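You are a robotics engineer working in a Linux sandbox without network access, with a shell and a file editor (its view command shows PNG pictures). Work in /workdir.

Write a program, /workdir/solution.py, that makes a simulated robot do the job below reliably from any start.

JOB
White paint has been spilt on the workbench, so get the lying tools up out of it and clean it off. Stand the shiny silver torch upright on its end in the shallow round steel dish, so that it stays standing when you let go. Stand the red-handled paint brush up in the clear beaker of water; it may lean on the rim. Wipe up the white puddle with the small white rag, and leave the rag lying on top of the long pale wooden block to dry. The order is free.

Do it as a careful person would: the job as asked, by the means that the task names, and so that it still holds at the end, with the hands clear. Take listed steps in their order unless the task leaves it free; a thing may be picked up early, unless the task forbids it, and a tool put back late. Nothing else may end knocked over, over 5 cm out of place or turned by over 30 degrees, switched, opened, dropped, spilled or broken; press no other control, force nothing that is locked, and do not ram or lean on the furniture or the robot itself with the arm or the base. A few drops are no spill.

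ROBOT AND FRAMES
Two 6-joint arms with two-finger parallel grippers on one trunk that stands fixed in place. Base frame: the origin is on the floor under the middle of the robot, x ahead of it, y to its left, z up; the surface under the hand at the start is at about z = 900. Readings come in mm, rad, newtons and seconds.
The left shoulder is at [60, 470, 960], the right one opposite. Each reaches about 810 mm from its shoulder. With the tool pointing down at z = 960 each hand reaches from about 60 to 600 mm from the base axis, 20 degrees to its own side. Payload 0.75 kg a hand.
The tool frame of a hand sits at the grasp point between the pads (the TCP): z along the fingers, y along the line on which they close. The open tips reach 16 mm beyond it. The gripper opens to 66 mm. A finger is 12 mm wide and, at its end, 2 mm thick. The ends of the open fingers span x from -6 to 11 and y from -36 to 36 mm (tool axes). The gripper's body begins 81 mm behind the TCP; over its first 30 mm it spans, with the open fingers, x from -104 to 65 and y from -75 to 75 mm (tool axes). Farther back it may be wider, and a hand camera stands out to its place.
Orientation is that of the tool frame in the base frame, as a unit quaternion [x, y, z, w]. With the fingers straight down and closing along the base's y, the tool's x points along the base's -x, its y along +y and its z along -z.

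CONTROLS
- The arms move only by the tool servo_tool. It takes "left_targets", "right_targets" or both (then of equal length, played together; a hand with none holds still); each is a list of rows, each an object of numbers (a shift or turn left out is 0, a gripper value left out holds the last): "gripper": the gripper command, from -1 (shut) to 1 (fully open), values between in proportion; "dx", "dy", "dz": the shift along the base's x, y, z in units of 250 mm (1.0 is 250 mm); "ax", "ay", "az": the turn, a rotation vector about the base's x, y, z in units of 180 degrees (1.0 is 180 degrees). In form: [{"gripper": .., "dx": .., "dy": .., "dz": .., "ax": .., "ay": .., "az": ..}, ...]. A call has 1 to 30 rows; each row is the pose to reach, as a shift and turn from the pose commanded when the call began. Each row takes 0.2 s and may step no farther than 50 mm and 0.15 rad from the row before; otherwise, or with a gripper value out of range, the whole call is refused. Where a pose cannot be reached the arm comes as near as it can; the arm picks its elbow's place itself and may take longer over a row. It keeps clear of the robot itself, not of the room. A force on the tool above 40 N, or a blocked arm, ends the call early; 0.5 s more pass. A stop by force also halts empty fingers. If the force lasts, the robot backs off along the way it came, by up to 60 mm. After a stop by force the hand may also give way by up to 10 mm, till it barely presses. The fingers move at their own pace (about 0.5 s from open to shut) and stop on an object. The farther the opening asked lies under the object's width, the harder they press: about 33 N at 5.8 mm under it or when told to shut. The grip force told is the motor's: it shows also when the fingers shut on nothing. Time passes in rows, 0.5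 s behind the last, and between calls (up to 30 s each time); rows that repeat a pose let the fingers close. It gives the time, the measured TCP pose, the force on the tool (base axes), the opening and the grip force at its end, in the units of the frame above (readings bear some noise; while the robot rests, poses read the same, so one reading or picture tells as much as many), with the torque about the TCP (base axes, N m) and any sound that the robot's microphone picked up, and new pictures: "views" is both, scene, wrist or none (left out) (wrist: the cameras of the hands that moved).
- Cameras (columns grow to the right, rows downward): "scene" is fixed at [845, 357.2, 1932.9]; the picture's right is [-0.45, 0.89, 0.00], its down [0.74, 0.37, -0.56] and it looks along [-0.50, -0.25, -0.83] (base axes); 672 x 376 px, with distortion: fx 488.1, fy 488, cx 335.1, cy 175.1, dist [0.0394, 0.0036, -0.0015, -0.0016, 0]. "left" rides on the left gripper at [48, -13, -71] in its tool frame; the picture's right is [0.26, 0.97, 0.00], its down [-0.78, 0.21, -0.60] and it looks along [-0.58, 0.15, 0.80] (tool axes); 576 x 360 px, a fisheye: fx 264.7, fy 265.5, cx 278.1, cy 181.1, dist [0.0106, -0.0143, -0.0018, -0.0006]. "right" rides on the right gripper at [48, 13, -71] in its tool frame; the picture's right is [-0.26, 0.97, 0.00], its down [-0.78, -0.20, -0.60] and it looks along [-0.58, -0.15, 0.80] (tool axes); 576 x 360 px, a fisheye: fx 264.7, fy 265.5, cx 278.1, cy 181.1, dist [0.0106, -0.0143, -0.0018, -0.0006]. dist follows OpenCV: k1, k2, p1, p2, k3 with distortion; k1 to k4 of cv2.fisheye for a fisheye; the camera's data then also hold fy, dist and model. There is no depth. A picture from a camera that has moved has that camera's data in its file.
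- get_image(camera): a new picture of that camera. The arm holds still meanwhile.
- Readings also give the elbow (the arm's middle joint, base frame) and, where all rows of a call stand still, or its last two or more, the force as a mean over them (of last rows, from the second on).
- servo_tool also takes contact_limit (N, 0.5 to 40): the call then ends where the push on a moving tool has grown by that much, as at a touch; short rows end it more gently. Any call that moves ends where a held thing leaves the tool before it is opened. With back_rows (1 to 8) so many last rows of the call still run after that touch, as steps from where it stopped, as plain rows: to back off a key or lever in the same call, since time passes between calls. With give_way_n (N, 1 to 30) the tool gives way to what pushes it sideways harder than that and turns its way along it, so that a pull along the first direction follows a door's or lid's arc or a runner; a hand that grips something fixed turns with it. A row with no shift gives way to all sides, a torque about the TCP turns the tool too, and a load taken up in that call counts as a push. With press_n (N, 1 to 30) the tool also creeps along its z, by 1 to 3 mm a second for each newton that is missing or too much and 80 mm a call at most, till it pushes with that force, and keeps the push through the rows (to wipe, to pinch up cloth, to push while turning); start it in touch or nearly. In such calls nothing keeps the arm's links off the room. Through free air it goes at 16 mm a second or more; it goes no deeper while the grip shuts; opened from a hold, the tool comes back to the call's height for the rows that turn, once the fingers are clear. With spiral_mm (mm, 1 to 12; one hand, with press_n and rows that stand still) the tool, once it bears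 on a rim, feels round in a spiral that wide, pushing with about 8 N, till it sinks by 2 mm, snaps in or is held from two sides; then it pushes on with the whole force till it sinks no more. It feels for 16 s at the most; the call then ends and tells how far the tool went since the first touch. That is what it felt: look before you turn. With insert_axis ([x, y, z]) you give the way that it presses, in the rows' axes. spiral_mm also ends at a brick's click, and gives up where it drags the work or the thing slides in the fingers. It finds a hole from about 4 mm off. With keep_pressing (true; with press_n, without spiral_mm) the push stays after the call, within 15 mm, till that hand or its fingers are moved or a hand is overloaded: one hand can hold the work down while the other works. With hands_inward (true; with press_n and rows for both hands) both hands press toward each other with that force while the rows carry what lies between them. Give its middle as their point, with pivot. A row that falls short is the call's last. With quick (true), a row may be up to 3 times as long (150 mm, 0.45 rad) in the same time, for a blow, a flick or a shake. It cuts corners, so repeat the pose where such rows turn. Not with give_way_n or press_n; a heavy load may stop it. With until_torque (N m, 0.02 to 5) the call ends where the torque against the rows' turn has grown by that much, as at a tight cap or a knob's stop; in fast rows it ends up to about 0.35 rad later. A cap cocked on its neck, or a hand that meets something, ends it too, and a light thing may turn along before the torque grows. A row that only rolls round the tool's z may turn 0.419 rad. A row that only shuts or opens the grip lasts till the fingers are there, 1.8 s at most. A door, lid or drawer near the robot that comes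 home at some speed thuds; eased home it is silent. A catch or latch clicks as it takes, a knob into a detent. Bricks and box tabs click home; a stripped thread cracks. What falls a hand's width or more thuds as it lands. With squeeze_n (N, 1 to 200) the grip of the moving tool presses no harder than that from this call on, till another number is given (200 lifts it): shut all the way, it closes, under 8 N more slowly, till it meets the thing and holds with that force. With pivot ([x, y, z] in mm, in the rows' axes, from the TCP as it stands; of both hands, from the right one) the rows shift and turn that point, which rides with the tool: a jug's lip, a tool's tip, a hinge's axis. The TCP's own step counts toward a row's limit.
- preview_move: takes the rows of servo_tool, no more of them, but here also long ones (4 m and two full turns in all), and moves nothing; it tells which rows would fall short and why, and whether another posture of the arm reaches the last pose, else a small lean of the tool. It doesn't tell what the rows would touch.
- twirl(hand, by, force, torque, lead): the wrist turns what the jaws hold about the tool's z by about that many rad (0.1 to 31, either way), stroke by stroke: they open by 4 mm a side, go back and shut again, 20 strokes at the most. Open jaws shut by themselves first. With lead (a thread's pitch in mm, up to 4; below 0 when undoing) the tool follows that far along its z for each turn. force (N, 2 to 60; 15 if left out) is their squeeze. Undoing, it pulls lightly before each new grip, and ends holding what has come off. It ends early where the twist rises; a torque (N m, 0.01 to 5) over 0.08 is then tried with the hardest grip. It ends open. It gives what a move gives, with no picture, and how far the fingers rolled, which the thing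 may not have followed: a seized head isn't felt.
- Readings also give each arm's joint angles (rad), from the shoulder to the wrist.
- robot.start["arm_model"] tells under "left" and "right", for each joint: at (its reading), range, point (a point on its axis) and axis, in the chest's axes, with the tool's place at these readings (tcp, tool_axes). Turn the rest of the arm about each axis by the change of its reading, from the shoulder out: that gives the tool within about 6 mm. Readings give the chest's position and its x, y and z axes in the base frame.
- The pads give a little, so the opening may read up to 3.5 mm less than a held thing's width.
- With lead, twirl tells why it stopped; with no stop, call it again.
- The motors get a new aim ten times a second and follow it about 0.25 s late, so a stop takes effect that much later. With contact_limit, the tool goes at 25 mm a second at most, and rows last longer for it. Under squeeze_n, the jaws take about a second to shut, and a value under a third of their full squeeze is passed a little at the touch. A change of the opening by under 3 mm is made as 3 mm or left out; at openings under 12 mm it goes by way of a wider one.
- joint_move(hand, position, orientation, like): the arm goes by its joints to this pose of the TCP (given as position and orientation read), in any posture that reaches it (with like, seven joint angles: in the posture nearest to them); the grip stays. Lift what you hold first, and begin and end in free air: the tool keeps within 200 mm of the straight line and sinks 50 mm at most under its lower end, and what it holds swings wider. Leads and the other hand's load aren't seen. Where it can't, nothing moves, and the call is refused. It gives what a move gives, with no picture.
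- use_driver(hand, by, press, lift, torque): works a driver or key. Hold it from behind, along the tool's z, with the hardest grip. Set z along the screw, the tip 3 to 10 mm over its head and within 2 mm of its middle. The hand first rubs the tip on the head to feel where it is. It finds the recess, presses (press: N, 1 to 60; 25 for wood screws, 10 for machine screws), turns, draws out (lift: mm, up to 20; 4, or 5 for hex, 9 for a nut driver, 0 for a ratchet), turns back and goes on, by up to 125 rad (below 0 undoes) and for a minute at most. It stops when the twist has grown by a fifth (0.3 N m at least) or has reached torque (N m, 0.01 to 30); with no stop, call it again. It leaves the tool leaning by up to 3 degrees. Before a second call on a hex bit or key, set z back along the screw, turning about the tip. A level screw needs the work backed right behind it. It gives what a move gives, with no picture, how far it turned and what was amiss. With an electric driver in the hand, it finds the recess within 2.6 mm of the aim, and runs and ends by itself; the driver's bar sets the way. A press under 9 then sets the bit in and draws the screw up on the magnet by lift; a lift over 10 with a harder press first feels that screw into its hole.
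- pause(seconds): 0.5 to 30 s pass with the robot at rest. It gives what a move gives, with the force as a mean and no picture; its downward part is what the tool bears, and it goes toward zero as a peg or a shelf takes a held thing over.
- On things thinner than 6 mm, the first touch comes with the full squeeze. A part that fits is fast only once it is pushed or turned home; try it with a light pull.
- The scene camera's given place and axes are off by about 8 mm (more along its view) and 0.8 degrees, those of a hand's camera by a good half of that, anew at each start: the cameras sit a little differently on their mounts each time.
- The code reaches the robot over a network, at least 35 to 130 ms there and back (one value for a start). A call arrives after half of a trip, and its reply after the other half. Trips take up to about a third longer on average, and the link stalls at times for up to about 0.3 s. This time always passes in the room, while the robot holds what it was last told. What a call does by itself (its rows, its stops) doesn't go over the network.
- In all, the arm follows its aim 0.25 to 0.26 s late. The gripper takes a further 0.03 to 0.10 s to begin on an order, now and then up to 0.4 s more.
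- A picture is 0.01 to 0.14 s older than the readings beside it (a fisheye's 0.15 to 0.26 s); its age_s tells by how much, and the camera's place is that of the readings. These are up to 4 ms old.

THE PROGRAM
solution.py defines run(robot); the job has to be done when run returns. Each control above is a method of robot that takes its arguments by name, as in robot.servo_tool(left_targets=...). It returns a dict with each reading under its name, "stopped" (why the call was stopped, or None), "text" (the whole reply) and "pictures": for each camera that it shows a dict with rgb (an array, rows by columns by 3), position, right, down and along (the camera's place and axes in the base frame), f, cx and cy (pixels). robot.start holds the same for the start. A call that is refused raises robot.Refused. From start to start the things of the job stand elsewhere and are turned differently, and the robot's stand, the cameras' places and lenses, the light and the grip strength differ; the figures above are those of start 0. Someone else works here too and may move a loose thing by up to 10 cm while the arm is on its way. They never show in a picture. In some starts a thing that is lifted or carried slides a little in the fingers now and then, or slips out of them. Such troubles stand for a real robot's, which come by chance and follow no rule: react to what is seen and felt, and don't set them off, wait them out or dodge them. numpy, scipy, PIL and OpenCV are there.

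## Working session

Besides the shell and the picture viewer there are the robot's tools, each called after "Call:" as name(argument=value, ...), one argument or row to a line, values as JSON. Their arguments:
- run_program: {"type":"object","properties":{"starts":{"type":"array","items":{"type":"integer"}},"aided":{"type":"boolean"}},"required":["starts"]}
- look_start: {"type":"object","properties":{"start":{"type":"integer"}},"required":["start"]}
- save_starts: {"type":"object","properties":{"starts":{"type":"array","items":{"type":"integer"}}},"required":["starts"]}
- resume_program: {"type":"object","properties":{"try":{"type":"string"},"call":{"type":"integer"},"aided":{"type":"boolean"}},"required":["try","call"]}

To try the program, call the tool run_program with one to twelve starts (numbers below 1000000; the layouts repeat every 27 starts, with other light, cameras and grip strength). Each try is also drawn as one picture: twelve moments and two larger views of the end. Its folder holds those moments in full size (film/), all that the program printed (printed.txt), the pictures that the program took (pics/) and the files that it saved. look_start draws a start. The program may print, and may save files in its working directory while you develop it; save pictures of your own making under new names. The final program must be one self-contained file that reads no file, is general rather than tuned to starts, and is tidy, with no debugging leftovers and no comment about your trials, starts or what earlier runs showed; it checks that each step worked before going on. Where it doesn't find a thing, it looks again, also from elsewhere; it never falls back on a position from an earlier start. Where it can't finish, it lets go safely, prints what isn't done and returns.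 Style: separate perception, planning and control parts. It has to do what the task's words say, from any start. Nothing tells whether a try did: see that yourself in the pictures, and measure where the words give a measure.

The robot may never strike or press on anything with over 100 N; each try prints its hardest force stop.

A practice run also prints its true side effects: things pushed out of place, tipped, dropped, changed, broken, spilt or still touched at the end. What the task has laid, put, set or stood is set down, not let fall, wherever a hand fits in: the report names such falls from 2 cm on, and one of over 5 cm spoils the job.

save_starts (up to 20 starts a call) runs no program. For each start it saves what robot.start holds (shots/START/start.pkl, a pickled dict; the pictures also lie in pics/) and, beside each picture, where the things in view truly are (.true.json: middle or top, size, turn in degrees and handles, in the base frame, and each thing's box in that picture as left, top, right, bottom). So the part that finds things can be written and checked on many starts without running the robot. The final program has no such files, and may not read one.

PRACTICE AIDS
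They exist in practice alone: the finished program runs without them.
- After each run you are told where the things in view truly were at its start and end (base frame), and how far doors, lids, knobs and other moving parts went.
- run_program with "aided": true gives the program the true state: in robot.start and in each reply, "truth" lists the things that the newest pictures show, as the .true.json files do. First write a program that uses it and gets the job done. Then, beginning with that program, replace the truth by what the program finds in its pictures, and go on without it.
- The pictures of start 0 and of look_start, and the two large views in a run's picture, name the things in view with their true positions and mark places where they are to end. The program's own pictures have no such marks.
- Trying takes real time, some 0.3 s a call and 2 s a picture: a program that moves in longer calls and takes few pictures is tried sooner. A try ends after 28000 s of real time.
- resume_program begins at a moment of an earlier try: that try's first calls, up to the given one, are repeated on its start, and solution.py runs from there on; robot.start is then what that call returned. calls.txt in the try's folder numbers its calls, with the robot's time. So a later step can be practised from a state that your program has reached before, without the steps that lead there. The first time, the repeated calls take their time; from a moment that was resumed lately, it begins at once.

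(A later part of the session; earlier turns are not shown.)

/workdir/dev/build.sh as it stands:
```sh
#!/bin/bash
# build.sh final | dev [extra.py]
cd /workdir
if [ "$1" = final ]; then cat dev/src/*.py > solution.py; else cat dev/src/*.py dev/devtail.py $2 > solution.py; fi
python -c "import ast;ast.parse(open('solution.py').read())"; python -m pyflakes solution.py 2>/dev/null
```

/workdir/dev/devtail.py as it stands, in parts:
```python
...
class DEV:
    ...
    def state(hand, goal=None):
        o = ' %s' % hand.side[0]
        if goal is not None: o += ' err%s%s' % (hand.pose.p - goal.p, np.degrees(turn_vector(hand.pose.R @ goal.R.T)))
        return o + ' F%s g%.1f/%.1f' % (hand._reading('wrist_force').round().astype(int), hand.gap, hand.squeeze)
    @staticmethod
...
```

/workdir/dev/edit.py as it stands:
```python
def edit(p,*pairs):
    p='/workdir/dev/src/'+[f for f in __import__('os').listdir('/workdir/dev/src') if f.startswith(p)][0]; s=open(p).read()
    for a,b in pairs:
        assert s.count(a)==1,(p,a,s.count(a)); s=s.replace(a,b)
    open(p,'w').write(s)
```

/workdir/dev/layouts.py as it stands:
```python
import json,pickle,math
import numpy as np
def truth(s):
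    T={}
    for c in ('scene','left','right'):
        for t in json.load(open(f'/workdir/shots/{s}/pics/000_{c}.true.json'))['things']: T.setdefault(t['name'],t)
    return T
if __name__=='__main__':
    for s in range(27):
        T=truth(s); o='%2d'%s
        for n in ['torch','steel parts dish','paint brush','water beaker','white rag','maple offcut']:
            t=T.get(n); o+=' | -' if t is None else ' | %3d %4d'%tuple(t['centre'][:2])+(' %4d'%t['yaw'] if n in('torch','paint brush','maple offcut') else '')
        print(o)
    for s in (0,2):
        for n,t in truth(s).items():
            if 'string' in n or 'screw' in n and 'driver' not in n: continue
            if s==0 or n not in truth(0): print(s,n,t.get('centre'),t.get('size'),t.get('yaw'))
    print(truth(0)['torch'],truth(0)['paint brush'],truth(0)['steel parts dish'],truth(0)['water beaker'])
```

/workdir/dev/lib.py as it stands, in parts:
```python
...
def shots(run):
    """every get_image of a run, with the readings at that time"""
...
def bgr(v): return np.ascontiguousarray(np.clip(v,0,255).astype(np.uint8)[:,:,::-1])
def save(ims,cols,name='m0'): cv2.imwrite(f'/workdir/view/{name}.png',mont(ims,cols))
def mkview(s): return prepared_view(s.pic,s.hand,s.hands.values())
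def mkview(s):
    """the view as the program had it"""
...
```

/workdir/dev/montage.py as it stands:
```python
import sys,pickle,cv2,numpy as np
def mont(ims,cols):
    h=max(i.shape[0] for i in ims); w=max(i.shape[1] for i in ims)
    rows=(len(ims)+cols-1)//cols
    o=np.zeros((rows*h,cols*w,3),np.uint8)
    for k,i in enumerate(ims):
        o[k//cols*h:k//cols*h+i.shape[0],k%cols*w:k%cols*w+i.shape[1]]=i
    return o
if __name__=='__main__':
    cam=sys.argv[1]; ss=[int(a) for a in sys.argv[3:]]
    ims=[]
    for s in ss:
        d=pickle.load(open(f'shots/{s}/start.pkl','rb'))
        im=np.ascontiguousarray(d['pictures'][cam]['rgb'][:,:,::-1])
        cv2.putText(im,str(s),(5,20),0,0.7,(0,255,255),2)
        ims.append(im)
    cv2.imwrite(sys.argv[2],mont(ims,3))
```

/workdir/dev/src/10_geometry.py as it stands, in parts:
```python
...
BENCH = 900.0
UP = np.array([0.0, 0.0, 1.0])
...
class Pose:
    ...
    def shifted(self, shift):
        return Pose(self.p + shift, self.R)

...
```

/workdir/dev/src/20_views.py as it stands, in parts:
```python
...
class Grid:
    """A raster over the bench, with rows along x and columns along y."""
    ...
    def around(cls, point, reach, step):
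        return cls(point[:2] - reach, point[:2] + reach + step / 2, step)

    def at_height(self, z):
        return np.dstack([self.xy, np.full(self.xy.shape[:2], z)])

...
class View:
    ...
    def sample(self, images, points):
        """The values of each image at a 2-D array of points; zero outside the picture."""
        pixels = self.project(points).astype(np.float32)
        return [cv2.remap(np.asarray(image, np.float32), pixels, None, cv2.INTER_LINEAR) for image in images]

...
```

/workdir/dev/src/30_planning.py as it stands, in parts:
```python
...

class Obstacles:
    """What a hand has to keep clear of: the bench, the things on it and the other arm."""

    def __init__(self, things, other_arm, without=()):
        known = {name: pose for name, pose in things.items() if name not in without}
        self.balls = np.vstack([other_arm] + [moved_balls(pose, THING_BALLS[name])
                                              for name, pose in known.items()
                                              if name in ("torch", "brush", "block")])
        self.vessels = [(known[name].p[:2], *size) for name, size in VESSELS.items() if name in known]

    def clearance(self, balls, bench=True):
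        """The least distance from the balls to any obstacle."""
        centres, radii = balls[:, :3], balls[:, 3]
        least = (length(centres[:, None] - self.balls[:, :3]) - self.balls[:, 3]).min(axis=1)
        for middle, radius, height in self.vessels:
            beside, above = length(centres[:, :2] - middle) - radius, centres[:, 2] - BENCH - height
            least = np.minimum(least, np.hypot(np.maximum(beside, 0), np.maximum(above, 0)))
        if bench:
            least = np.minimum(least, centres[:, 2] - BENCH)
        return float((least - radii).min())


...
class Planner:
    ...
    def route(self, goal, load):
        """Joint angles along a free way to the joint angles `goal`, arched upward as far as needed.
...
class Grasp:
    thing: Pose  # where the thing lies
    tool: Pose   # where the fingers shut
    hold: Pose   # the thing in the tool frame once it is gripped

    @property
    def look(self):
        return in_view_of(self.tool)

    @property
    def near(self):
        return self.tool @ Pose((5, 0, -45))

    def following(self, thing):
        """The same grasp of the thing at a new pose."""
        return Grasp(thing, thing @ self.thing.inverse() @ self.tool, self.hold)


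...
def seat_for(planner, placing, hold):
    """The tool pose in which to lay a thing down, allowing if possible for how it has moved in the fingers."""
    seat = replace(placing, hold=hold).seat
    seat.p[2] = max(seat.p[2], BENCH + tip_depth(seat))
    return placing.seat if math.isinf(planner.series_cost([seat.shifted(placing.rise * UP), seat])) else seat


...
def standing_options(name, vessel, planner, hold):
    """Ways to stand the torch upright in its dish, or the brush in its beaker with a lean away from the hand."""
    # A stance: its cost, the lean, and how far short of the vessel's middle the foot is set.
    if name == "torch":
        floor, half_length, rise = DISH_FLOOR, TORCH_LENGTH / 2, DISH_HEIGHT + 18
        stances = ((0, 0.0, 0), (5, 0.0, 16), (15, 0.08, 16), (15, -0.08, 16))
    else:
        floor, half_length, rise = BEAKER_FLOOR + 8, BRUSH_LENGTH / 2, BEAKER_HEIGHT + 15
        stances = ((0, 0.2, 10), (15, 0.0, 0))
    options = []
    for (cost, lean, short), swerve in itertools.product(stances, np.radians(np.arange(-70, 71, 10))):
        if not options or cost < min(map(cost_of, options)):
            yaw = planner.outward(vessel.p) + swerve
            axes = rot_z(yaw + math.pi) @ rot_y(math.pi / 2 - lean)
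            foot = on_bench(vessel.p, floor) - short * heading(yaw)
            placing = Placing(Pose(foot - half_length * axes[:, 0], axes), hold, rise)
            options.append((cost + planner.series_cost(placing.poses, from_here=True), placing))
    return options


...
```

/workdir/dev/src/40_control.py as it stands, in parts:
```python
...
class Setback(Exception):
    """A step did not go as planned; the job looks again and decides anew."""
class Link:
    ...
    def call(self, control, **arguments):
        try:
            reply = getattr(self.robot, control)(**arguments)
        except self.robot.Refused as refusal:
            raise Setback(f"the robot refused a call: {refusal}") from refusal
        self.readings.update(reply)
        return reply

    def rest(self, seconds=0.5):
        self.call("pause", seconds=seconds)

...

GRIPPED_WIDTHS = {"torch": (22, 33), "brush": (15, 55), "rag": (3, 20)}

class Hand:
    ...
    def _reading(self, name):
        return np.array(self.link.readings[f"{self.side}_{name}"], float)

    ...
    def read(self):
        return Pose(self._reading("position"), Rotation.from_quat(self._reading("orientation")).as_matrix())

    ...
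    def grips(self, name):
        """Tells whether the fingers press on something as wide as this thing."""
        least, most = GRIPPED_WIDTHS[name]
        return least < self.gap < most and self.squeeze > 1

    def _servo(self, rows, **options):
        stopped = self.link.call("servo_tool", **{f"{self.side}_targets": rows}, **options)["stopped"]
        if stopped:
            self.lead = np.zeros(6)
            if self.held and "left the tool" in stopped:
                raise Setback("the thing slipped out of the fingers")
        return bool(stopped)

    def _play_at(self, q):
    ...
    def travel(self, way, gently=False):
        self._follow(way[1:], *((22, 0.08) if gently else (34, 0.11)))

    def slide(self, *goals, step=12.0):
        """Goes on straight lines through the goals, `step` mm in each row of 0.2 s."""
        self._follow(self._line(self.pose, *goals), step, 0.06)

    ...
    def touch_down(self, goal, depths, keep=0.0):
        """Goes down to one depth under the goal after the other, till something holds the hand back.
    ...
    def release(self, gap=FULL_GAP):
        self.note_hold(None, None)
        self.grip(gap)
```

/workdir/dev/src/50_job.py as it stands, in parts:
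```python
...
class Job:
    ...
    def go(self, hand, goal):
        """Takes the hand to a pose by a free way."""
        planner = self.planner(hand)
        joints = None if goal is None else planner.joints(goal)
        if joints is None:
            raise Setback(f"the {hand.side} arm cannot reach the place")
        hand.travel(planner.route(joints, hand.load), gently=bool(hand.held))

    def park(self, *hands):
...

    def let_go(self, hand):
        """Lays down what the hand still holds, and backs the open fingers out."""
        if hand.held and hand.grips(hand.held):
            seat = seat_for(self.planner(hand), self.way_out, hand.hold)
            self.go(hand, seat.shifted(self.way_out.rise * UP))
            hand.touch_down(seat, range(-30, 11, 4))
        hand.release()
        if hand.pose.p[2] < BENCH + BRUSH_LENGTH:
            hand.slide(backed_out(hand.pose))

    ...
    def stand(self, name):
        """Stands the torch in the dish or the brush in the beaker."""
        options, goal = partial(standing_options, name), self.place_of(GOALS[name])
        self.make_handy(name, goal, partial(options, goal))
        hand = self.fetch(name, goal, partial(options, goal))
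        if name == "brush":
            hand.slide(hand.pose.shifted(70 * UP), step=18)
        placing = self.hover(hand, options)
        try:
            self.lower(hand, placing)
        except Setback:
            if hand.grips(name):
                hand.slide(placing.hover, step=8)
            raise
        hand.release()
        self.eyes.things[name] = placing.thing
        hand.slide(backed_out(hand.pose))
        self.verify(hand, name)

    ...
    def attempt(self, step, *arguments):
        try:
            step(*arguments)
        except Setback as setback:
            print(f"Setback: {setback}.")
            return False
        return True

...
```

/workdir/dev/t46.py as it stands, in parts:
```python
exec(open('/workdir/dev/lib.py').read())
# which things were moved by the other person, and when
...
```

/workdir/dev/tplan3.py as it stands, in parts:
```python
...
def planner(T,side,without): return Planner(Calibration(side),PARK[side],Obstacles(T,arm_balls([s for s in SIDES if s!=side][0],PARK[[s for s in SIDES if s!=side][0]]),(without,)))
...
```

```bash
cd /workdir && cat > /tmp/e1.py <<'E'
exec(open('/workdir/dev/edit.py').read())
edit('40',
('''    @property
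    def squeeze(self):
        return float(self._reading("gripper_force"))
''','''    @property
    def laden(self):
        return bool(self.held) and self.gap > EMPTY_GAP
'''),
('''GRIPPED_WIDTHS = {"torch": (22, 33), "brush": (15, 55), "rag": (3, 20)}''',
'''EMPTY_GAP = 3.0
GRIPPED_WIDTHS = {"torch": (22, 33), "brush": (15, 55), "rag": (EMPTY_GAP, 20)}'''),
('''        """Tells whether the fingers press on something as wide as this thing."""
        least, most = GRIPPED_WIDTHS[name]
        return least < self.gap < most and self.squeeze > 1
''','''        """Tells whether the shut fingers stand as far apart as this thing is wide."""
        least, most = GRIPPED_WIDTHS[name]
        return least < self.gap < most
'''),
('''        stopped = self.link.call("servo_tool", **{f"{self.side}_targets": rows}, **options)["stopped"]
        if stopped:
            self.lead = np.zeros(6)
            if self.held and "left the tool" in stopped:
                raise Setback("the thing slipped out of the fingers")
        return bool(stopped)
''','''        """Plays rows, and tells whether they were stopped."""
        gap = self.gap
        stopped = self.link.call("servo_tool", **{f"{self.side}_targets": rows}, **options)["stopped"] or ""
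        if stopped:
            self.lead = np.zeros(6)
        if self.held and ("left the tool" in stopped or abs(self.gap - gap) > 4):
            self.link.rest(1.0)
            raise Setback(f"the {self.held} slipped in the fingers")
        return bool(stopped)
'''))
edit('30',
('''class Obstacles:''','''# The torch or the brush may slide down through the fingers, so it is carried with this much more room under it.
SLIDE_ROOM = 45.0


class Obstacles:'''),
('''DISH_HEIGHT + 18''','''DISH_HEIGHT + 15 + SLIDE_ROOM'''),
('''BEAKER_HEIGHT + 15''','''BEAKER_HEIGHT + SLIDE_ROOM'''))
edit('50',
('''        hand.travel(planner.route(joints, hand.load), gently=bool(hand.held))
''','''        load = hand.load
        if hand.held in ("torch", "brush"):
            load = np.vstack([load, load + (*SLIDE_ROOM * hand.hold.R[:, 0], 0)])
        hand.travel(planner.route(joints, load), gently=bool(hand.held))
'''),
('''    def let_go(self, hand):
        """Lays down what the hand still holds, and backs the open fingers out."""
        if hand.held and hand.grips(hand.held):
            seat = seat_for(self.planner(hand), self.way_out, hand.hold)
            self.go(hand, seat.shifted(self.way_out.rise * UP))
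            hand.touch_down(seat, range(-30, 11, 4))
        hand.release()
''','''    def lay_down(self, hand):
        seat = seat_for(self.planner(hand), self.way_out, hand.hold)
        self.go(hand, seat.shifted(self.way_out.rise * UP))
        hand.touch_down(seat, range(-30, 11, 4))

    def let_go(self, hand):
        """Lays down what the hand still holds, and backs the open fingers out."""
        for _ in range(3):
            if not hand.laden or self.attempt(self.lay_down, hand):
                break
        hand.release()
'''),
('''            if hand.grips(name):
                hand.slide(placing.hover, step=8)''','''            if hand.laden:
                hand.slide(placing.hover, step=8)'''))
E
python /tmp/e1.py && sed -i "s/hand.gap, hand.squeeze)/hand.gap, hand._reading('gripper_force'))/" dev/devtail.py && dev/build.sh dev && cd dev && (python tplan3.py torch & python tplan3.py brush & wait) 2>&1 | cut -c1-700
```

```text
(no output)
```

```bash
cd /workdir/dev && (python tplan3.py torch & python tplan3.py brush & wait) 2>&1 | cut -c1-700; grep -n "SLIDE_ROOM" ../solution.py
```

```text
brush 0:r1 1:r1 2:r1 3:r1 4:r2 5:r2 6:r1 7:r1 8:r5 9:r1 10:r2 11:r2 12:r3 13:r6 14:r1 15:r1 16:r2 17:r2 18:r2 19:r1 20:r9 21:r2 22:r2 23:r1 24:r1 25:r2 26:r3 5s
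  moved brush inf 1 >10 5 of 81 8:[ 435 -176]-162>[495 -81] cinf
  moved beaker inf 3 >10 4 of 81 0:[ 343 -238]171>[ 431 -186] cinf; 20:[ 471 -291]-159>[ 490 -196] cinf; 0:[ 343 -238]171>[ 427 -172] cinf
torch 0:l1 1:l26 2:l2 3:l2 4:l1 5:l1 6:l1 7:l1 8:l11 9:l2 10:l2 11:l13 12:l12 13:l1 14:l2 15:l1 16:l10 17:l2 18:l1 19:l3 20:l4 21:l1 22:l1 23:l4 24:l5 25:l1 26:l8 11s
  moved torch inf 6 >10 17 of 81 1:[477  97]85>[609  85] cinf; 12:[425 162]110>[540  80] c26; 16:[499 183]147>[634  44] cinf; 1:[422  63]98>[609  85] cinf; 10:[408 109]-152>[490  30] cinf; 11:[494 157]129>[670  91] cinf; 16:[496 287]138>[634  44] c27; 11:[476 149]132>[670  91] cinf; 12:[424  70]69>[540  80] c28
  moved dish inf 1 >10 15 of 81 1:[395 132]108>[661 127] c26; 16:[434 257]127>[694  -5] c40; 1:[395 132]108>[687 120] c26; 11:[402 181]118>[762  75] cinf; 1:[395 132]108>[575 126] c26
993:SLIDE_ROOM = 45.0
1231:        floor, half_length, rise = DISH_FLOOR, TORCH_LENGTH / 2, DISH_HEIGHT + 15 + SLIDE_ROOM
1234:        floor, half_length, rise = BEAKER_FLOOR + 8, BRUSH_LENGTH / 2, BEAKER_HEIGHT + SLIDE_ROOM
1549:            load = np.vstack([load, load + (*SLIDE_ROOM * hand.hold.R[:, 0], 0)])
```

```bash
cd /workdir; cat dev/sum.py
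```

```text
import sys,re,glob
for run in [r for a in sys.argv[1:] for r in sorted(glob.glob('/workdir/runs/%s*'%a),key=lambda r:int(r.split('start')[1]))]:
    if not __import__('os').path.exists(run+'/notes.txt'): print('==',run,'NO NOTES'); continue
    L=open(run+'/notes.txt').read().split('\n'); print('==',run.split('/')[-1],L[-2])
    m={}
    for l in L:
        g=re.match(r'\d+ t\d+ (rest|held|stand) (\w+) .*?m(-?\d\.\d\d)',l)
        if g: m.setdefault(g[1][0]+g[2],[]).append(g[3][-2:] if g[3][0]!='-' else '00')
    print('  ',' '.join('%s:%s'%(k,','.join(v)) for k,v in m.items()))
    print('   plan',' '.join(''.join(l.split()[3:5])+l.split()[5][4:] for l in L if ' plan ' in l),'| paint',','.join(l.split()[3] for l in L if ' paint ' in l))
    for l in L:
        if 'PRINT' in l or 'STOP' in l or 'SOUND' in l or 'touch False' in l: print('  ',l.replace('stopped in ','')[:105])
```

Call:
run_program(
  starts=[43,54,55,57,58,59],
  aided=true,
)

```text
start 43: the program ran to its end; ended at 899 s after 432 calls; force stops 0; side effects: none; picture: runs/045_start43/film.png
truly, at the start (base frame, mm): torch middle [434.0, 257.0, 922.0], turned 127.0 degrees; steel parts dish middle [634.0, 44.0, 921.0], turned -10.0 degrees; paint brush middle [526.0, -329.0, 908.0], turned -75.0 degrees; water beaker middle [536.0, -124.0, 960.0], turned 74.0 degrees; white rag middle [595.0, 191.0, 903.0], its own corners [[542.0, 207.0, 903.0], [614.0, 143.0, 903.0], [647.0, 173.0, 903.0], [575.0, 237.0, 903.0]], 100% lying open; maple offcut middle [490.0, 446.0, 910.0], turned 93.0 degrees; guitar neck middle [204.0, -821.0, 992.0], turned -21.0 degrees; inner neck holder bar middle [259.0, -857.0, 1020.0], turned to -0.0 degrees (shut 0.0, open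 110.0); outer neck holder bar middle [95.0, -796.0, 980.0], turned to 0.6 degrees (shut 0.0, open 110.0); sanding block middle [628.0, -589.0, 910.0], turned -42.0 degrees
truly, at the end (base frame, mm): torch middle [630.0, 49.0, 996.0], turned -2.0 degrees; steel parts dish middle [634.0, 44.0, 921.0], turned -10.0 degrees; paint brush middle [552.0, -103.0, 1002.0], turned -126.0 degrees; water beaker middle [536.0, -124.0, 960.0], turned 74.0 degrees; white rag middle [487.0, 459.0, 925.0], its own corners [[466.0, 504.0, 923.0], [463.0, 426.0, 923.0], [499.0, 412.0, 923.0], [510.0, 498.0, 923.0]], 89% lying open; maple offcut middle [490.0, 446.0, 910.0], turned 93.0 degrees; sixth tuning peg middle [36.0, -712.0, 975.0], turned to 0.0 degrees (shut 0.0, open 360.0); guitar neck middle [204.0, -821.0, 992.0], turned -21.0 degrees; inner neck holder bar middle [259.0, -857.0, 1020.0], turned to -0.0 degrees (shut 0.0, open 110.0); outer neck holder bar middle [95.0, -796.0, 980.0], turned to 0.6 degrees (shut 0.0, open 110.0); old bridge plate middle [600.0, 450.0, 906.0], turned -90.0 degrees
truly, parts that move: inner neck holder bar turns from 0 (shut) to 110 (open) degrees: -0 at the start, -0 to -0 on the way, -0 at the end; outer neck holder bar turns from 0 (shut) to 110 (open) degrees: 0.6 at the start, 0.6 to 0.6 on the way, 0.6 at the end; buffing wheel turns from 0 (shut) to 360 (open) degrees: 0 at the start, 0 to 0 on the way, 0 at the end; buffer power key slides from 0 (shut) to 2 (open) mm: -0 at the start, -0 to -0 on the way, -0 at the end; cleaner lid turns from 0 (shut) to 105 (open) degrees: -0 at the start, -0 to -0 on the way, -0 at the end; peg winder handle turns from 0 (shut) to 360 (open) degrees: 0 at the start, 0 to 0 on the way,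 0 at the end; cleaner start key slides from 0 (shut) to 2 (open) mm: -0 at the start, -0 to -0 on the way, -0 at the end; kitchen scale tare button slides from 0 (shut) to 2 (open) mm: -0 at the start, -0 to -0 on the way, -0 at the end
Setback: the torch slipped in the fingers.
Setback: the torch does not sit well in the fingers.
The rag took no more paint: 23% of the puddle's area is left.

start 54: the program ran to its end; ended at 950 s after 459 calls; force stops 0; side effects: none; picture: runs/045_start54/film.png
truly, at the start (base frame, mm): torch middle [336.0, 98.0, 922.0], turned -74.0 degrees; steel parts dish middle [525.0, 92.0, 921.0], turned -100.0 degrees; paint brush middle [343.0, -238.0, 908.0], turned 171.0 degrees; water beaker middle [453.0, -102.0, 960.0], turned 68.0 degrees; white rag middle [495.0, 241.0, 903.0], its own corners [[442.0, 257.0, 903.0], [514.0, 193.0, 903.0], [547.0, 223.0, 903.0], [475.0, 287.0, 903.0]], 100% lying open; maple offcut middle [374.0, 509.0, 910.0], turned -11.0 degrees; sanding block middle [528.0, -539.0, 910.0], turned -42.0 degrees; inner neck holder bar middle [159.0, -807.0, 1020.0], turned to -0.0 degrees (shut 0.0, open 110.0); guitar neck middle [104.0, -771.0, 992.0], turned -21.0 degrees; black meter plug middle [597.0, -670.0, 967.0], turned -86.0 degrees; red meter plug middle [606.0, -688.0, 967.0], turned -86.0 degrees; high E guitar string middle [224.0, -824.0, 944.0]; B guitar string middle [200.0, -821.0, 941.0]; G guitar string middle [182.0, -815.0, 933.0]; D guitar string middle [177.0, -820.0, 930.0]; spare knob middle [654.0, -524.0, 912.0], turned -50.0 degrees
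truly, at the end (base frame, mm): torch middle [522.0, 94.0, 996.0], turned -9.0 degrees; steel parts dish middle [525.0, 92.0, 921.0], turned -100.0 degrees; paint brush middle [478.0, -94.0, 1002.0], turned -163.0 degrees; water beaker middle [453.0, -102.0, 960.0], turned 68.0 degrees; white rag middle [359.0, 512.0, 925.0], its own corners [[333.0, 489.0, 923.0], [392.0, 482.0, 923.0], [405.0, 522.0, 923.0], [352.0, 527.0, 922.0]], 85% lying open; maple offcut middle [374.0, 509.0, 910.0], turned -11.0 degrees; old bridge plate middle [500.0, 500.0, 906.0], turned -90.0 degrees; sanding block middle [528.0, -539.0, 910.0], turned -42.0 degrees; inner neck holder bar middle [159.0, -807.0, 1020.0], turned to -0.0 degrees (shut 0.0, open 110.0); guitar neck middle [104.0, -771.0, 992.0], turned -21.0 degrees; dull control plate middle [590.0, 480.0, 901.0], turned -95.0 degrees; black meter plug middle [597.0, -670.0, 967.0], turned -86.0 degrees; high E guitar string middle [224.0, -824.0, 944.0]; B guitar string middle [200.0, -821.0, 941.0]
truly, parts that move: inner neck holder bar turns from 0 (shut) to 110 (open) degrees: -0 at the start, -0 to -0 on the way, -0 at the end; cleaner start key slides from 0 (shut) to 2 (open) mm: -0 at the start, -0 to -0 on the way, -0 at the end; cleaner lid turns from 0 (shut) to 105 (open) degrees: -0 at the start, -0 to -0 on the way, -0 at the end; buffing wheel turns from 0 (shut) to 360 (open) degrees: 0 at the start, 0 to 0 on the way, 0 at the end; buffer power key slides from 0 (shut) to 2 (open) mm: -0 at the start, -0 to -0 on the way, -0 at the end; multimeter dial turns from 0 (shut) to 180 (open) degrees: 0 at the start, 0 to 0 on the way, 0 at the end; red tool case lid turns from 0 (shut) to 115 (open) degrees: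 -0 at the start, -0 to -0 on the way, -0 at the end; kitchen scale tare button slides from 0 (shut) to 2 (open) mm: -0 at the start, -0 to -0 on the way, -0 at the end
Setback: the rag slipped in the fingers.
Setback: the rag slipped in the fingers.
The rag took no more paint: 17% of the puddle's area is left.

start 55: the program ran to its end; ended at 1251 s after 612 calls; force stops 1, the hardest at 40 N; side effects: none; picture: runs/045_start55/film.png
truly, at the start (base frame, mm): torch middle [395.0, 132.0, 922.0], turned 108.0 degrees; steel parts dish middle [609.0, 85.0, 921.0], turned 1.0 degrees; paint brush middle [381.0, -341.0, 908.0], turned 66.0 degrees; water beaker middle [473.0, -156.0, 960.0], turned 17.0 degrees; white rag middle [545.0, 241.0, 903.0], its own corners [[492.0, 257.0, 903.0], [564.0, 193.0, 903.0], [597.0, 223.0, 903.0], [525.0, 287.0, 903.0]], 100% lying open; maple offcut middle [384.0, 408.0, 910.0], turned 1.0 degrees; guitar neck middle [154.0, -771.0, 992.0], turned -21.0 degrees; inner neck holder bar middle [209.0, -807.0, 1020.0], turned to -0.0 degrees (shut 0.0, open 110.0); sanding block middle [578.0, -539.0, 910.0], turned -42.0 degrees; high E guitar string middle [274.0, -824.0, 944.0]; B guitar string middle [250.0, -821.0, 941.0]; outer neck holder bar middle [45.0, -746.0, 980.0], turned to 0.6 degrees (shut 0.0, open 110.0); G guitar string middle [232.0, -815.0, 933.0]; D guitar string middle [227.0, -820.0, 930.0]; A guitar string middle [232.0, -833.0, 932.0]; low E guitar string middle [242.0, -842.0, 934.0]
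truly, at the end (base frame, mm): torch middle [603.0, 96.0, 996.0], turned -42.0 degrees; steel parts dish middle [609.0, 85.0, 921.0], turned 1.0 degrees; paint brush middle [499.0, -152.0, 1002.0], turned -173.0 degrees; water beaker middle [473.0, -156.0, 960.0], turned 17.0 degrees; white rag middle [366.0, 409.0, 925.0], its own corners [[350.0, 384.0, 923.0], [404.0, 388.0, 923.0], [410.0, 430.0, 923.0], [344.0, 423.0, 923.0]], 83% lying open; maple offcut middle [384.0, 408.0, 910.0], turned 1.0 degrees; guitar neck middle [154.0, -771.0, 992.0], turned -21.0 degrees; inner neck holder bar middle [209.0, -807.0, 1020.0], turned to -0.0 degrees (shut 0.0, open 110.0); old bridge plate middle [550.0, 500.0, 906.0], turned -90.0 degrees; sanding block middle [578.0, -539.0, 910.0], turned -42.0 degrees; outer neck holder bar middle [45.0, -746.0, 980.0], turned to 0.6 degrees (shut 0.0, open 110.0); high E guitar string middle [274.0, -824.0, 944.0]; B guitar string middle [250.0, -821.0, 941.0]; G guitar string middle [232.0, -815.0, 933.0]; D guitar string middle [227.0, -820.0, 930.0]
truly, parts that move: inner neck holder bar turns from 0 (shut) to 110 (open) degrees: -0 at the start, -0 to -0 on the way, -0 at the end; outer neck holder bar turns from 0 (shut) to 110 (open) degrees: 0.6 at the start, 0.6 to 0.6 on the way, 0.6 at the end; cleaner start key slides from 0 (shut) to 2 (open) mm: -0 at the start, -0 to -0 on the way, -0 at the end; multimeter dial turns from 0 (shut) to 180 (open) degrees: 0 at the start, 0 to 0 on the way, 0 at the end; cleaner lid turns from 0 (shut) to 105 (open) degrees: -0 at the start, -0 to -0 on the way, -0 at the end; buffing wheel turns from 0 (shut) to 360 (open) degrees: 0 at the start, 0 to 0 on the way, 0 at the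 end; kitchen scale tare button slides from 0 (shut) to 2 (open) mm: -0 at the start, -0 to -0 on the way, -0 at the end; buffer power key slides from 0 (shut) to 2 (open) mm: -0 at the start, -0 to -0 on the way, -0 at the end
Setback: the torch does not sit well in the fingers.
Setback: the rag slipped in the fingers.
Setback: the rag slipped in the fingers.
Setback: the rag slipped in the fingers.
The rag took no more paint: 16% of the puddle's area is left.

start 57: the program ran to its end; ended at 867 s after 399 calls; force stops 1, the hardest at 40 N; side effects: none; picture: runs/045_start57/film.png
truly, at the start (base frame, mm): torch middle [392.0, 215.0, 922.0], turned 65.0 degrees; steel parts dish middle [619.0, 94.0, 921.0], turned -95.0 degrees; paint brush middle [406.0, -328.0, 908.0], turned -57.0 degrees; water beaker middle [481.0, -70.0, 960.0], turned -96.0 degrees; white rag middle [545.0, 241.0, 903.0], its own corners [[492.0, 257.0, 903.0], [564.0, 193.0, 903.0], [597.0, 223.0, 903.0], [525.0, 287.0, 903.0]], 100% lying open; maple offcut middle [351.0, 403.0, 910.0], turned 54.0 degrees; guitar neck middle [154.0, -771.0, 992.0], turned -21.0 degrees; inner neck holder bar middle [209.0, -807.0, 1020.0], turned to -0.0 degrees (shut 0.0, open 110.0); sanding block middle [578.0, -539.0, 910.0], turned -42.0 degrees; high E guitar string middle [274.0, -824.0, 944.0]; B guitar string middle [250.0, -821.0, 941.0]; G guitar string middle [232.0, -815.0, 933.0]; outer neck holder bar middle [45.0, -746.0, 980.0], turned to 0.6 degrees (shut 0.0, open 110.0); D guitar string middle [227.0, -820.0, 930.0]; A guitar string middle [232.0, -833.0, 932.0]; low E guitar string middle [242.0, -842.0, 934.0]
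truly, at the end (base frame, mm): torch middle [613.0, 101.0, 996.0], turned -46.0 degrees; steel parts dish middle [619.0, 94.0, 921.0], turned -95.0 degrees; paint brush middle [490.0, -46.0, 1002.0], turned -110.0 degrees; water beaker middle [481.0, -70.0, 960.0], turned -96.0 degrees; white rag middle [342.0, 391.0, 926.0], its own corners [[352.0, 366.0, 923.0], [380.0, 410.0, 923.0], [355.0, 433.0, 923.0], [316.0, 385.0, 923.0]], 73% lying open; maple offcut middle [351.0, 403.0, 910.0], turned 54.0 degrees; guitar neck middle [154.0, -771.0, 992.0], turned -21.0 degrees; inner neck holder bar middle [209.0, -807.0, 1020.0], turned to -0.0 degrees (shut 0.0, open 110.0); old bridge plate middle [550.0, 500.0, 906.0], turned -90.0 degrees; outer neck holder bar middle [45.0, -746.0, 980.0], turned to 0.6 degrees (shut 0.0, open 110.0); sanding block middle [578.0, -539.0, 910.0], turned -42.0 degrees; high E guitar string middle [274.0, -824.0, 944.0]; B guitar string middle [250.0, -821.0, 941.0]; G guitar string middle [232.0, -815.0, 933.0]; D guitar string middle [227.0, -820.0, 930.0]
truly, parts that move: inner neck holder bar turns from 0 (shut) to 110 (open) degrees: -0 at the start, -0 to -0 on the way, -0 at the end; outer neck holder bar turns from 0 (shut) to 110 (open) degrees: 0.6 at the start, 0.6 to 0.6 on the way, 0.6 at the end; cleaner start key slides from 0 (shut) to 2 (open) mm: -0 at the start, -0 to -0 on the way, -0 at the end; buffing wheel turns from 0 (shut) to 360 (open) degrees: 0 at the start, 0 to 0 on the way, 0 at the end; cleaner lid turns from 0 (shut) to 105 (open) degrees: -0 at the start, -0 to -0 on the way, -0 at the end; kitchen scale tare button slides from 0 (shut) to 2 (open) mm: -0 at the start, -0 to -0 on the way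, -0 at the end; sixth tuning peg turns from 0 (shut) to 360 (open) degrees: 0 at the start, 0 to 0 on the way, 0 at the end; buffer power key slides from 0 (shut) to 2 (open) mm: -0 at the start, -0 to -0 on the way, -0 at the end
Setback: the rag slipped in the fingers.
The rag took no more paint: 14% of the puddle's area is left.

start 58: the program ran to its end; ended at 959 s after 445 calls; force stops 0; side effects: none; picture: runs/045_start58/film.png
truly, at the start (base frame, mm): torch middle [360.0, 228.0, 922.0], turned -86.0 degrees; steel parts dish middle [587.0, 100.0, 921.0], turned 78.0 degrees; paint brush middle [410.0, -408.0, 908.0], turned 89.0 degrees; water beaker middle [519.0, -62.0, 960.0], turned 93.0 degrees; white rag middle [545.0, 241.0, 903.0], its own corners [[492.0, 257.0, 903.0], [564.0, 193.0, 903.0], [597.0, 223.0, 903.0], [525.0, 287.0, 903.0]], 100% lying open; maple offcut middle [437.0, 415.0, 910.0], turned 54.0 degrees; guitar neck middle [154.0, -771.0, 992.0], turned -21.0 degrees; inner neck holder bar middle [209.0, -807.0, 1020.0], turned to -0.0 degrees (shut 0.0, open 110.0); sanding block middle [578.0, -539.0, 910.0], turned -42.0 degrees; sixth tuning peg middle [-14.0, -662.0, 975.0], turned to 0.0 degrees (shut 0.0, open 360.0); high E guitar string middle [274.0, -824.0, 944.0]; B guitar string middle [250.0, -821.0, 941.0]; G guitar string middle [232.0, -815.0, 933.0]; D guitar string middle [227.0, -820.0, 930.0]; A guitar string middle [232.0, -833.0, 932.0]; low E guitar string middle [242.0, -842.0, 934.0]
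truly, at the end (base frame, mm): torch middle [583.0, 103.0, 996.0], turned -2.0 degrees; steel parts dish middle [587.0, 100.0, 921.0], turned 78.0 degrees; paint brush middle [544.0, -52.0, 1002.0], turned -156.0 degrees; water beaker middle [520.0, -62.0, 960.0], turned 93.0 degrees; white rag middle [435.0, 403.0, 925.0], its own corners [[421.0, 361.0, 923.0], [477.0, 411.0, 922.0], [454.0, 446.0, 923.0], [392.0, 385.0, 923.0]], 86% lying open; maple offcut middle [437.0, 415.0, 910.0], turned 54.0 degrees; guitar neck middle [154.0, -771.0, 992.0], turned -21.0 degrees; inner neck holder bar middle [209.0, -807.0, 1020.0], turned to -0.0 degrees (shut 0.0, open 110.0); old bridge plate middle [550.0, 500.0, 906.0], turned -90.0 degrees; sixth tuning peg middle [-14.0, -662.0, 975.0], turned to 0.0 degrees (shut 0.0, open 360.0); outer neck holder bar middle [45.0, -746.0, 980.0], turned to 0.6 degrees (shut 0.0, open 110.0); sanding block middle [578.0, -539.0, 910.0], turned -42.0 degrees; high E guitar string middle [274.0, -824.0, 944.0]; B guitar string middle [250.0, -821.0, 941.0]; G guitar string middle [232.0, -815.0, 933.0]; fifth tuning peg middle [-49.0, -651.0, 966.0], turned to 0.0 degrees (shut 0.0, open 360.0)
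truly, parts that move: inner neck holder bar turns from 0 (shut) to 110 (open) degrees: -0 at the start, -0 to -0 on the way, -0 at the end; sixth tuning peg turns from 0 (shut) to 360 (open) degrees: 0 at the start, 0 to 0 on the way, 0 at the end; fifth tuning peg turns from 0 (shut) to 360 (open) degrees: 0 at the start, 0 to 0 on the way, 0 at the end; outer neck holder bar turns from 0 (shut) to 110 (open) degrees: 0.6 at the start, 0.6 to 0.6 on the way, 0.6 at the end; cleaner start key slides from 0 (shut) to 2 (open) mm: -0 at the start, -0 to -0 on the way, -0 at the end; cleaner lid turns from 0 (shut) to 105 (open) degrees: -0 at the start, -0 to -0 on the way, -0 at the end; buffing wheel turns from 0 (shut) to 360 (open) degrees: 0 at the start, 0 to 0 on the way, 0 at the end; kitchen scale tare button slides from 0 (shut) to 2 (open) mm: -0 at the start, -0 to -0 on the way, -0 at the end
The rag took no more paint: 10% of the puddle's area is left.

start 59: the program ran to its end; ended at 828 s after 329 calls; force stops 0; side effects: none; picture: runs/045_start59/film.png
truly, at the start (base frame, mm): torch middle [419.0, 308.0, 922.0], turned -39.0 degrees; steel parts dish middle [624.0, 102.0, 921.0], turned 80.0 degrees; paint brush middle [467.0, -388.0, 908.0], turned 144.0 degrees; water beaker middle [528.0, -65.0, 960.0], turned 173.0 degrees; white rag middle [595.0, 241.0, 903.0], its own corners [[542.0, 257.0, 903.0], [614.0, 193.0, 903.0], [647.0, 223.0, 903.0], [575.0, 287.0, 903.0]], 100% lying open; maple offcut middle [465.0, 504.0, 910.0], turned -88.0 degrees; guitar neck middle [204.0, -771.0, 992.0], turned -21.0 degrees; inner neck holder bar middle [259.0, -807.0, 1020.0], turned to -0.0 degrees (shut 0.0,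 open 110.0); sixth tuning peg middle [36.0, -662.0, 975.0], turned to 0.0 degrees (shut 0.0, open 360.0); outer neck holder bar middle [95.0, -746.0, 980.0], turned to 0.6 degrees (shut 0.0, open 110.0); old bridge plate middle [600.0, 500.0, 906.0], turned -90.0 degrees; G guitar string middle [282.0, -815.0, 933.0]; B guitar string middle [300.0, -821.0, 941.0]; high E guitar string middle [324.0, -824.0, 944.0]; D guitar string middle [277.0, -820.0, 930.0]; sanding block middle [628.0, -539.0, 910.0], turned -42.0 degrees
truly, at the end (base frame, mm): torch middle [623.0, 99.0, 996.0], turned -3.0 degrees; steel parts dish middle [624.0, 102.0, 921.0], turned 80.0 degrees; paint brush middle [554.0, -58.0, 1002.0], turned -165.0 degrees; water beaker middle [528.0, -65.0, 960.0], turned 173.0 degrees; white rag middle [462.0, 490.0, 925.0], its own corners [[492.0, 456.0, 923.0], [478.0, 532.0, 923.0], [438.0, 531.0, 923.0], [449.0, 447.0, 923.0]], 85% lying open; maple offcut middle [465.0, 504.0, 910.0], turned -88.0 degrees; guitar neck middle [204.0, -771.0, 992.0], turned -21.0 degrees; sixth tuning peg middle [36.0, -662.0, 975.0], turned to 0.0 degrees (shut 0.0, open 360.0); inner neck holder bar middle [259.0, -807.0, 1020.0], turned to -0.0 degrees (shut 0.0, open 110.0); outer neck holder bar middle [95.0, -746.0, 980.0], turned to 0.6 degrees (shut 0.0, open 110.0); G guitar string middle [282.0, -815.0, 933.0]; B guitar string middle [300.0, -821.0, 941.0]; high E guitar string middle [324.0, -824.0, 944.0]; D guitar string middle [277.0, -820.0, 930.0]; old bridge plate middle [600.0, 500.0, 906.0], turned -90.0 degrees
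truly, parts that move: inner neck holder bar turns from 0 (shut) to 110 (open) degrees: -0 at the start, -0 to -0 on the way, -0 at the end; sixth tuning peg turns from 0 (shut) to 360 (open) degrees: 0 at the start, 0 to 0 on the way, 0 at the end; outer neck holder bar turns from 0 (shut) to 110 (open) degrees: 0.6 at the start, 0.6 to 0.6 on the way, 0.6 at the end; buffing wheel turns from 0 (shut) to 360 (open) degrees: 0 at the start, 0 to 0 on the way, 0 at the end; cleaner lid turns from 0 (shut) to 105 (open) degrees: -0 at the start, -0 to -0 on the way, -0 at the end; kitchen scale tare button slides from 0 (shut) to 2 (open) mm: -0 at the start, -0 to -0 on the way, -0 at the end; cleaner start key slides from 0 (shut) to 2 (open) mm: -0 at the start, -0 to -0 on the way, -0 at the end; buffer power key slides from 0 (shut) to 2 (open) mm: -0 at the start, -0 to -0 on the way, -0 at the end
The rag took no more paint: 7% of the puddle's area is left.
```

```bash
cd /workdir && python dev/sum.py 045 | cut -c1-330 | grep -v "^   rdish"; for s in 54 55 57; do echo == $s; grep -B4 -A1 "rag slipped" runs/045_start$s/notes.txt | cut -c1-150; done
```

```text
== 045_start43 433 t899 END cpu 78 mem 403
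   plan torchleft10.2 torchleft10.2 torchleft7.3 torchleft7.3 ragleft6.0 brushright2.4 brushright2.4 torchleft4.9 torchleft4.9 | paint 4489,4660,3872,2806,2014,1361,1127,994,866,846,776,936,979,1033
   33 t55 PRINT Setback: the torch slipped in the fingers.
   82 t135 PRINT Setback: the torch does not sit well in the fingers.
   433 t899 PRINT The rag took no more paint: 23% of the puddle's area is left.
== 045_start54 460 t950 END cpu 47 mem 394
   plan torchleft1.2 torchleft1.2 ragleft0.7 ragleft0.7 brushright1.4 brushright1.4 ragleft0.7 | paint 4252,3951,1926,1332,1048,878,850,810,747,758,700,704,752,738
   81 t126 PRINT Setback: the rag slipped in the fingers.
   132 t199 PRINT Setback: the rag slipped in the fingers.
   460 t950 PRINT The rag took no more paint: 17% of the puddle's area is left.
== 045_start55 613 t1251 END cpu 87 mem 424
   plan torchleft27.4 torchleft4.3 torchleft1.8 torchleft6.3 torchleft7.7 torchleft35.5 torchleft6.2 torchleft2.9 torchleft1.7 torchleft27.4 torchleft26.5 torchleft8.5 torchleft3.8 torchleft41.9 torchleft28.2 torchleft8.8 torchleft4.6 torchright21.8 torchleft4.6 torchright21.8 torchleft5.4 torchleft5.4 ragleft0.9 ragleft0.9 brus
   36 t74 PRINT Setback: the torch does not sit well in the fingers.
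   131 t223 PRINT Setback: the rag slipped in the fingers.
   182 t295 PRINT Setback: the rag slipped in the fingers.
   226 t357 STOP row 1 (right hand): the force on the tool passed its limit at 40 N (the readings are from a
   273 t429 PRINT Setback: the rag slipped in the fingers.
   613 t1251 PRINT The rag took no more paint: 16% of the puddle's area is left.
== 045_start57 400 t867 END cpu 43 mem 402
   plan torchleft1.7 torchleft1.7 torchleft1.7 ragleft2.3 ragleft2.2 brushright1.4 brushright1.4 | paint 4126,3992,3488,2349,1343,936,855,803,662,770,585,740,650,567
   91 t136 PRINT Setback: the rag slipped in the fingers.
   332 t768 touch False l err[-1.4  0.2 -4.8][ 0.3  0.  -0.1] F[-1  0 -9] g8.2/2.8
   351 t800 STOP row 1 (right hand): the force on the tool passed its limit at 40 N (the readings are from a
   400 t867 PRINT The rag took no more paint: 14% of the puddle's area is left.
== 045_start58 446 t959 END cpu 41 mem 409
   plan torchleft1.3 torchleft1.3 ragleft0.9 brushright1.9 brushright1.9 brushright1.9 | paint 4259,5130,3922,3060,2599,2241,1696,1188,956,704,677,634,454,425,398,346,387,362,443
   446 t959 PRINT The rag took no more paint: 10% of the puddle's area is left.
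== 045_start59 330 t828 END cpu 35 mem 372
   plan torchleft1.4 torchleft1.4 ragleft3.0 brushright2.3 brushright2.3 | paint 4410,4318,2869,1656,920,686,623,526,425,374,310,333,317,313
   330 t828 PRINT The rag took no more paint: 7% of the puddle's area is left.
== 54
74 t115 close rag True at[495 240 903] y140 t-0 d[ 0 -1  0] tyNone ttNone
77 t119 touch True l err[-3.2  2.1 -0.4][-0.  -0.5  0.3] F[ 2  0 12] g65.8/0.1
78 t121 grip 12.0 z898.5 l F[-1  0 13] g10.6/2.1
79 t122 grip 0 z898.7 l F[ 0  1 12] g10.6/1.5
81 t126 PRINT Setback: the rag slipped in the fingers.
95 t143 touch True l err[0.3 4.1 1.2][ 0.3 -0.   0.1] F[  0   0 -10] g8.1/3.7
--
125 t188 close rag True at[500 234 903] y132 t-0 d[ 5 -4 -1] tyNone ttNone
128 t193 touch True l err[-0.1  0.4  0. ][-0.4  0.  -0. ] F[ 3 -2  9] g65.8/0.0
129 t194 grip 12.0 z898.9 l F[4 0 8] g11.5/2.3
130 t195 grip 0 z898.9 l F[5 2 8] g11.5/1.9
132 t199 PRINT Setback: the rag slipped in the fingers.
147 t217 touch True l err[-2.   3.3 -0.8][ 0.1 -0.2 -0. ] F[ 0  1 -9] g7.8/4.4
== 55
123 t212 close rag True at[544 237 903] y140 t-0 d[-1 -4  0] tyNone ttNone
127 t217 touch True l err[-1.5 -0.5 -2.3][-0.2 -0.3 -0.1] F[ 4  0 11] g65.9/0.0
128 t219 grip 12.0 z897.7 l F[0 0 9] g11.3/3.6
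129 t220 grip 0 z897.7 l F[ 0  0 10] g11.3/2.9
131 t223 PRINT Setback: the rag slipped in the fingers.
144 t238 touch True l err[-1.  -0.4 -1.4][0.1 0.  0.3] F[-4  1 -8] g8.0/4.6
--
173 t282 close rag True at[546 229 903] y132 t-0 d[ 4 -7 -2] tyNone ttNone
178 t289 touch True l err[-1.8 -0.7 -2.2][-0.4 -0.2 -0. ] F[ 2  0 10] g65.7/0.1
179 t290 grip 12.0 z898.4 l F[ 2  2 11] g12.6/2.6
180 t291 grip 0 z898.3 l F[ 2  2 10] g12.6/2.1
182 t295 PRINT Setback: the rag slipped in the fingers.
194 t309 touch True l err[-0.3  0.2  6.5][ 0.   0.6 -0.1] F[ 0  0 -7] g8.0/4.4
--
265 t418 close rag True at[546 225 903] y127 t-0 d[ 4 -8 -1] tyNone ttNone
269 t423 touch True l err[-1.4 -1.1 -1.8][-0.3 -0.2  0.2] F[ 2  0 10] g65.9/0.2
270 t424 grip 12.0 z897.7 l F[ 1  1 10] g12.6/3.5
271 t426 grip 0 z897.8 l F[ 0  2 10] g12.6/3.4
273 t429 PRINT Setback: the rag slipped in the fingers.
288 t447 touch True l err[-1.3  0.8 -1.1][ 0.  -0.1  0. ] F[  0   0 -10] g7.8/4.0
== 57
83 t124 close rag True at[547 234 903] y139 t-0 d[ 2 -7  0] tyNone ttNone
87 t130 touch True l err[ 0.4 -0.5 -3.3][-0.7 -0.   0.2] F[1 0 9] g65.8/0.1
88 t131 grip 12.0 z896.3 l F[2 2 8] g11.0/1.7
89 t132 grip 0 z896.4 l F[2 2 8] g11.0/1.9
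91 t136 PRINT Setback: the rag slipped in the fingers.
107 t155 touch True l err[-2.1 -1.  -2.9][0.1 0.3 0.2] F[ -2   1 -10] g6.2/21.3
```

```bash
cd /workdir && cat > /tmp/e2.py <<'E'
exec(open('/workdir/dev/edit.py').read())
edit('40',
('''        gap = self.gap
        stopped =''','''        gripped = self.held and self.grips(self.held)
        stopped ='''),
('''        if self.held and ("left the tool" in stopped or abs(self.gap - gap) > 4):''',
'''        if gripped and ("left the tool" in stopped or not self.grips(self.held)):'''))
E
python /tmp/e2.py; cat > dev/paintlate.py <<'E'
exec(open('/workdir/dev/lib.py').read())
# paintlate.py NNN : the last 10 paint looks of each run, seen by the watching hand
ims=[]; N=10
for run in [r for a in sys.argv[1:] for r in sorted(glob.glob('/workdir/runs/%s*'%a),key=lambda r:int(r.split('start')[1]))]:
    S=shots(run); ks=[k for k,s in enumerate(S) if 'paint ' in s.notes]
    if not ks: continue
    for k in ([ks[0]]*N+ks)[-N:]:
        s=S[k]; o=S[k-1]; c=np.array(s.ex['things']['puddle'][0]); v=mkview(o); g=Grid.around(c,80,1.0)
        im=bgr(v.sample([v.colour*50*(0.5+0.5*v.free[...,None])],g.at_height(BENCH))[0]); cv2.putText(im,run.split('start')[1]+': '+' '.join(s.notes[s.notes.index('paint'):].split()[1:2])+' t%d'%s.t,(2,12),0,.42,(0,255,255)); ims.append(im)
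save(ims,N)
E
python dev/paintlate.py 045
```

```text
(no output)
```

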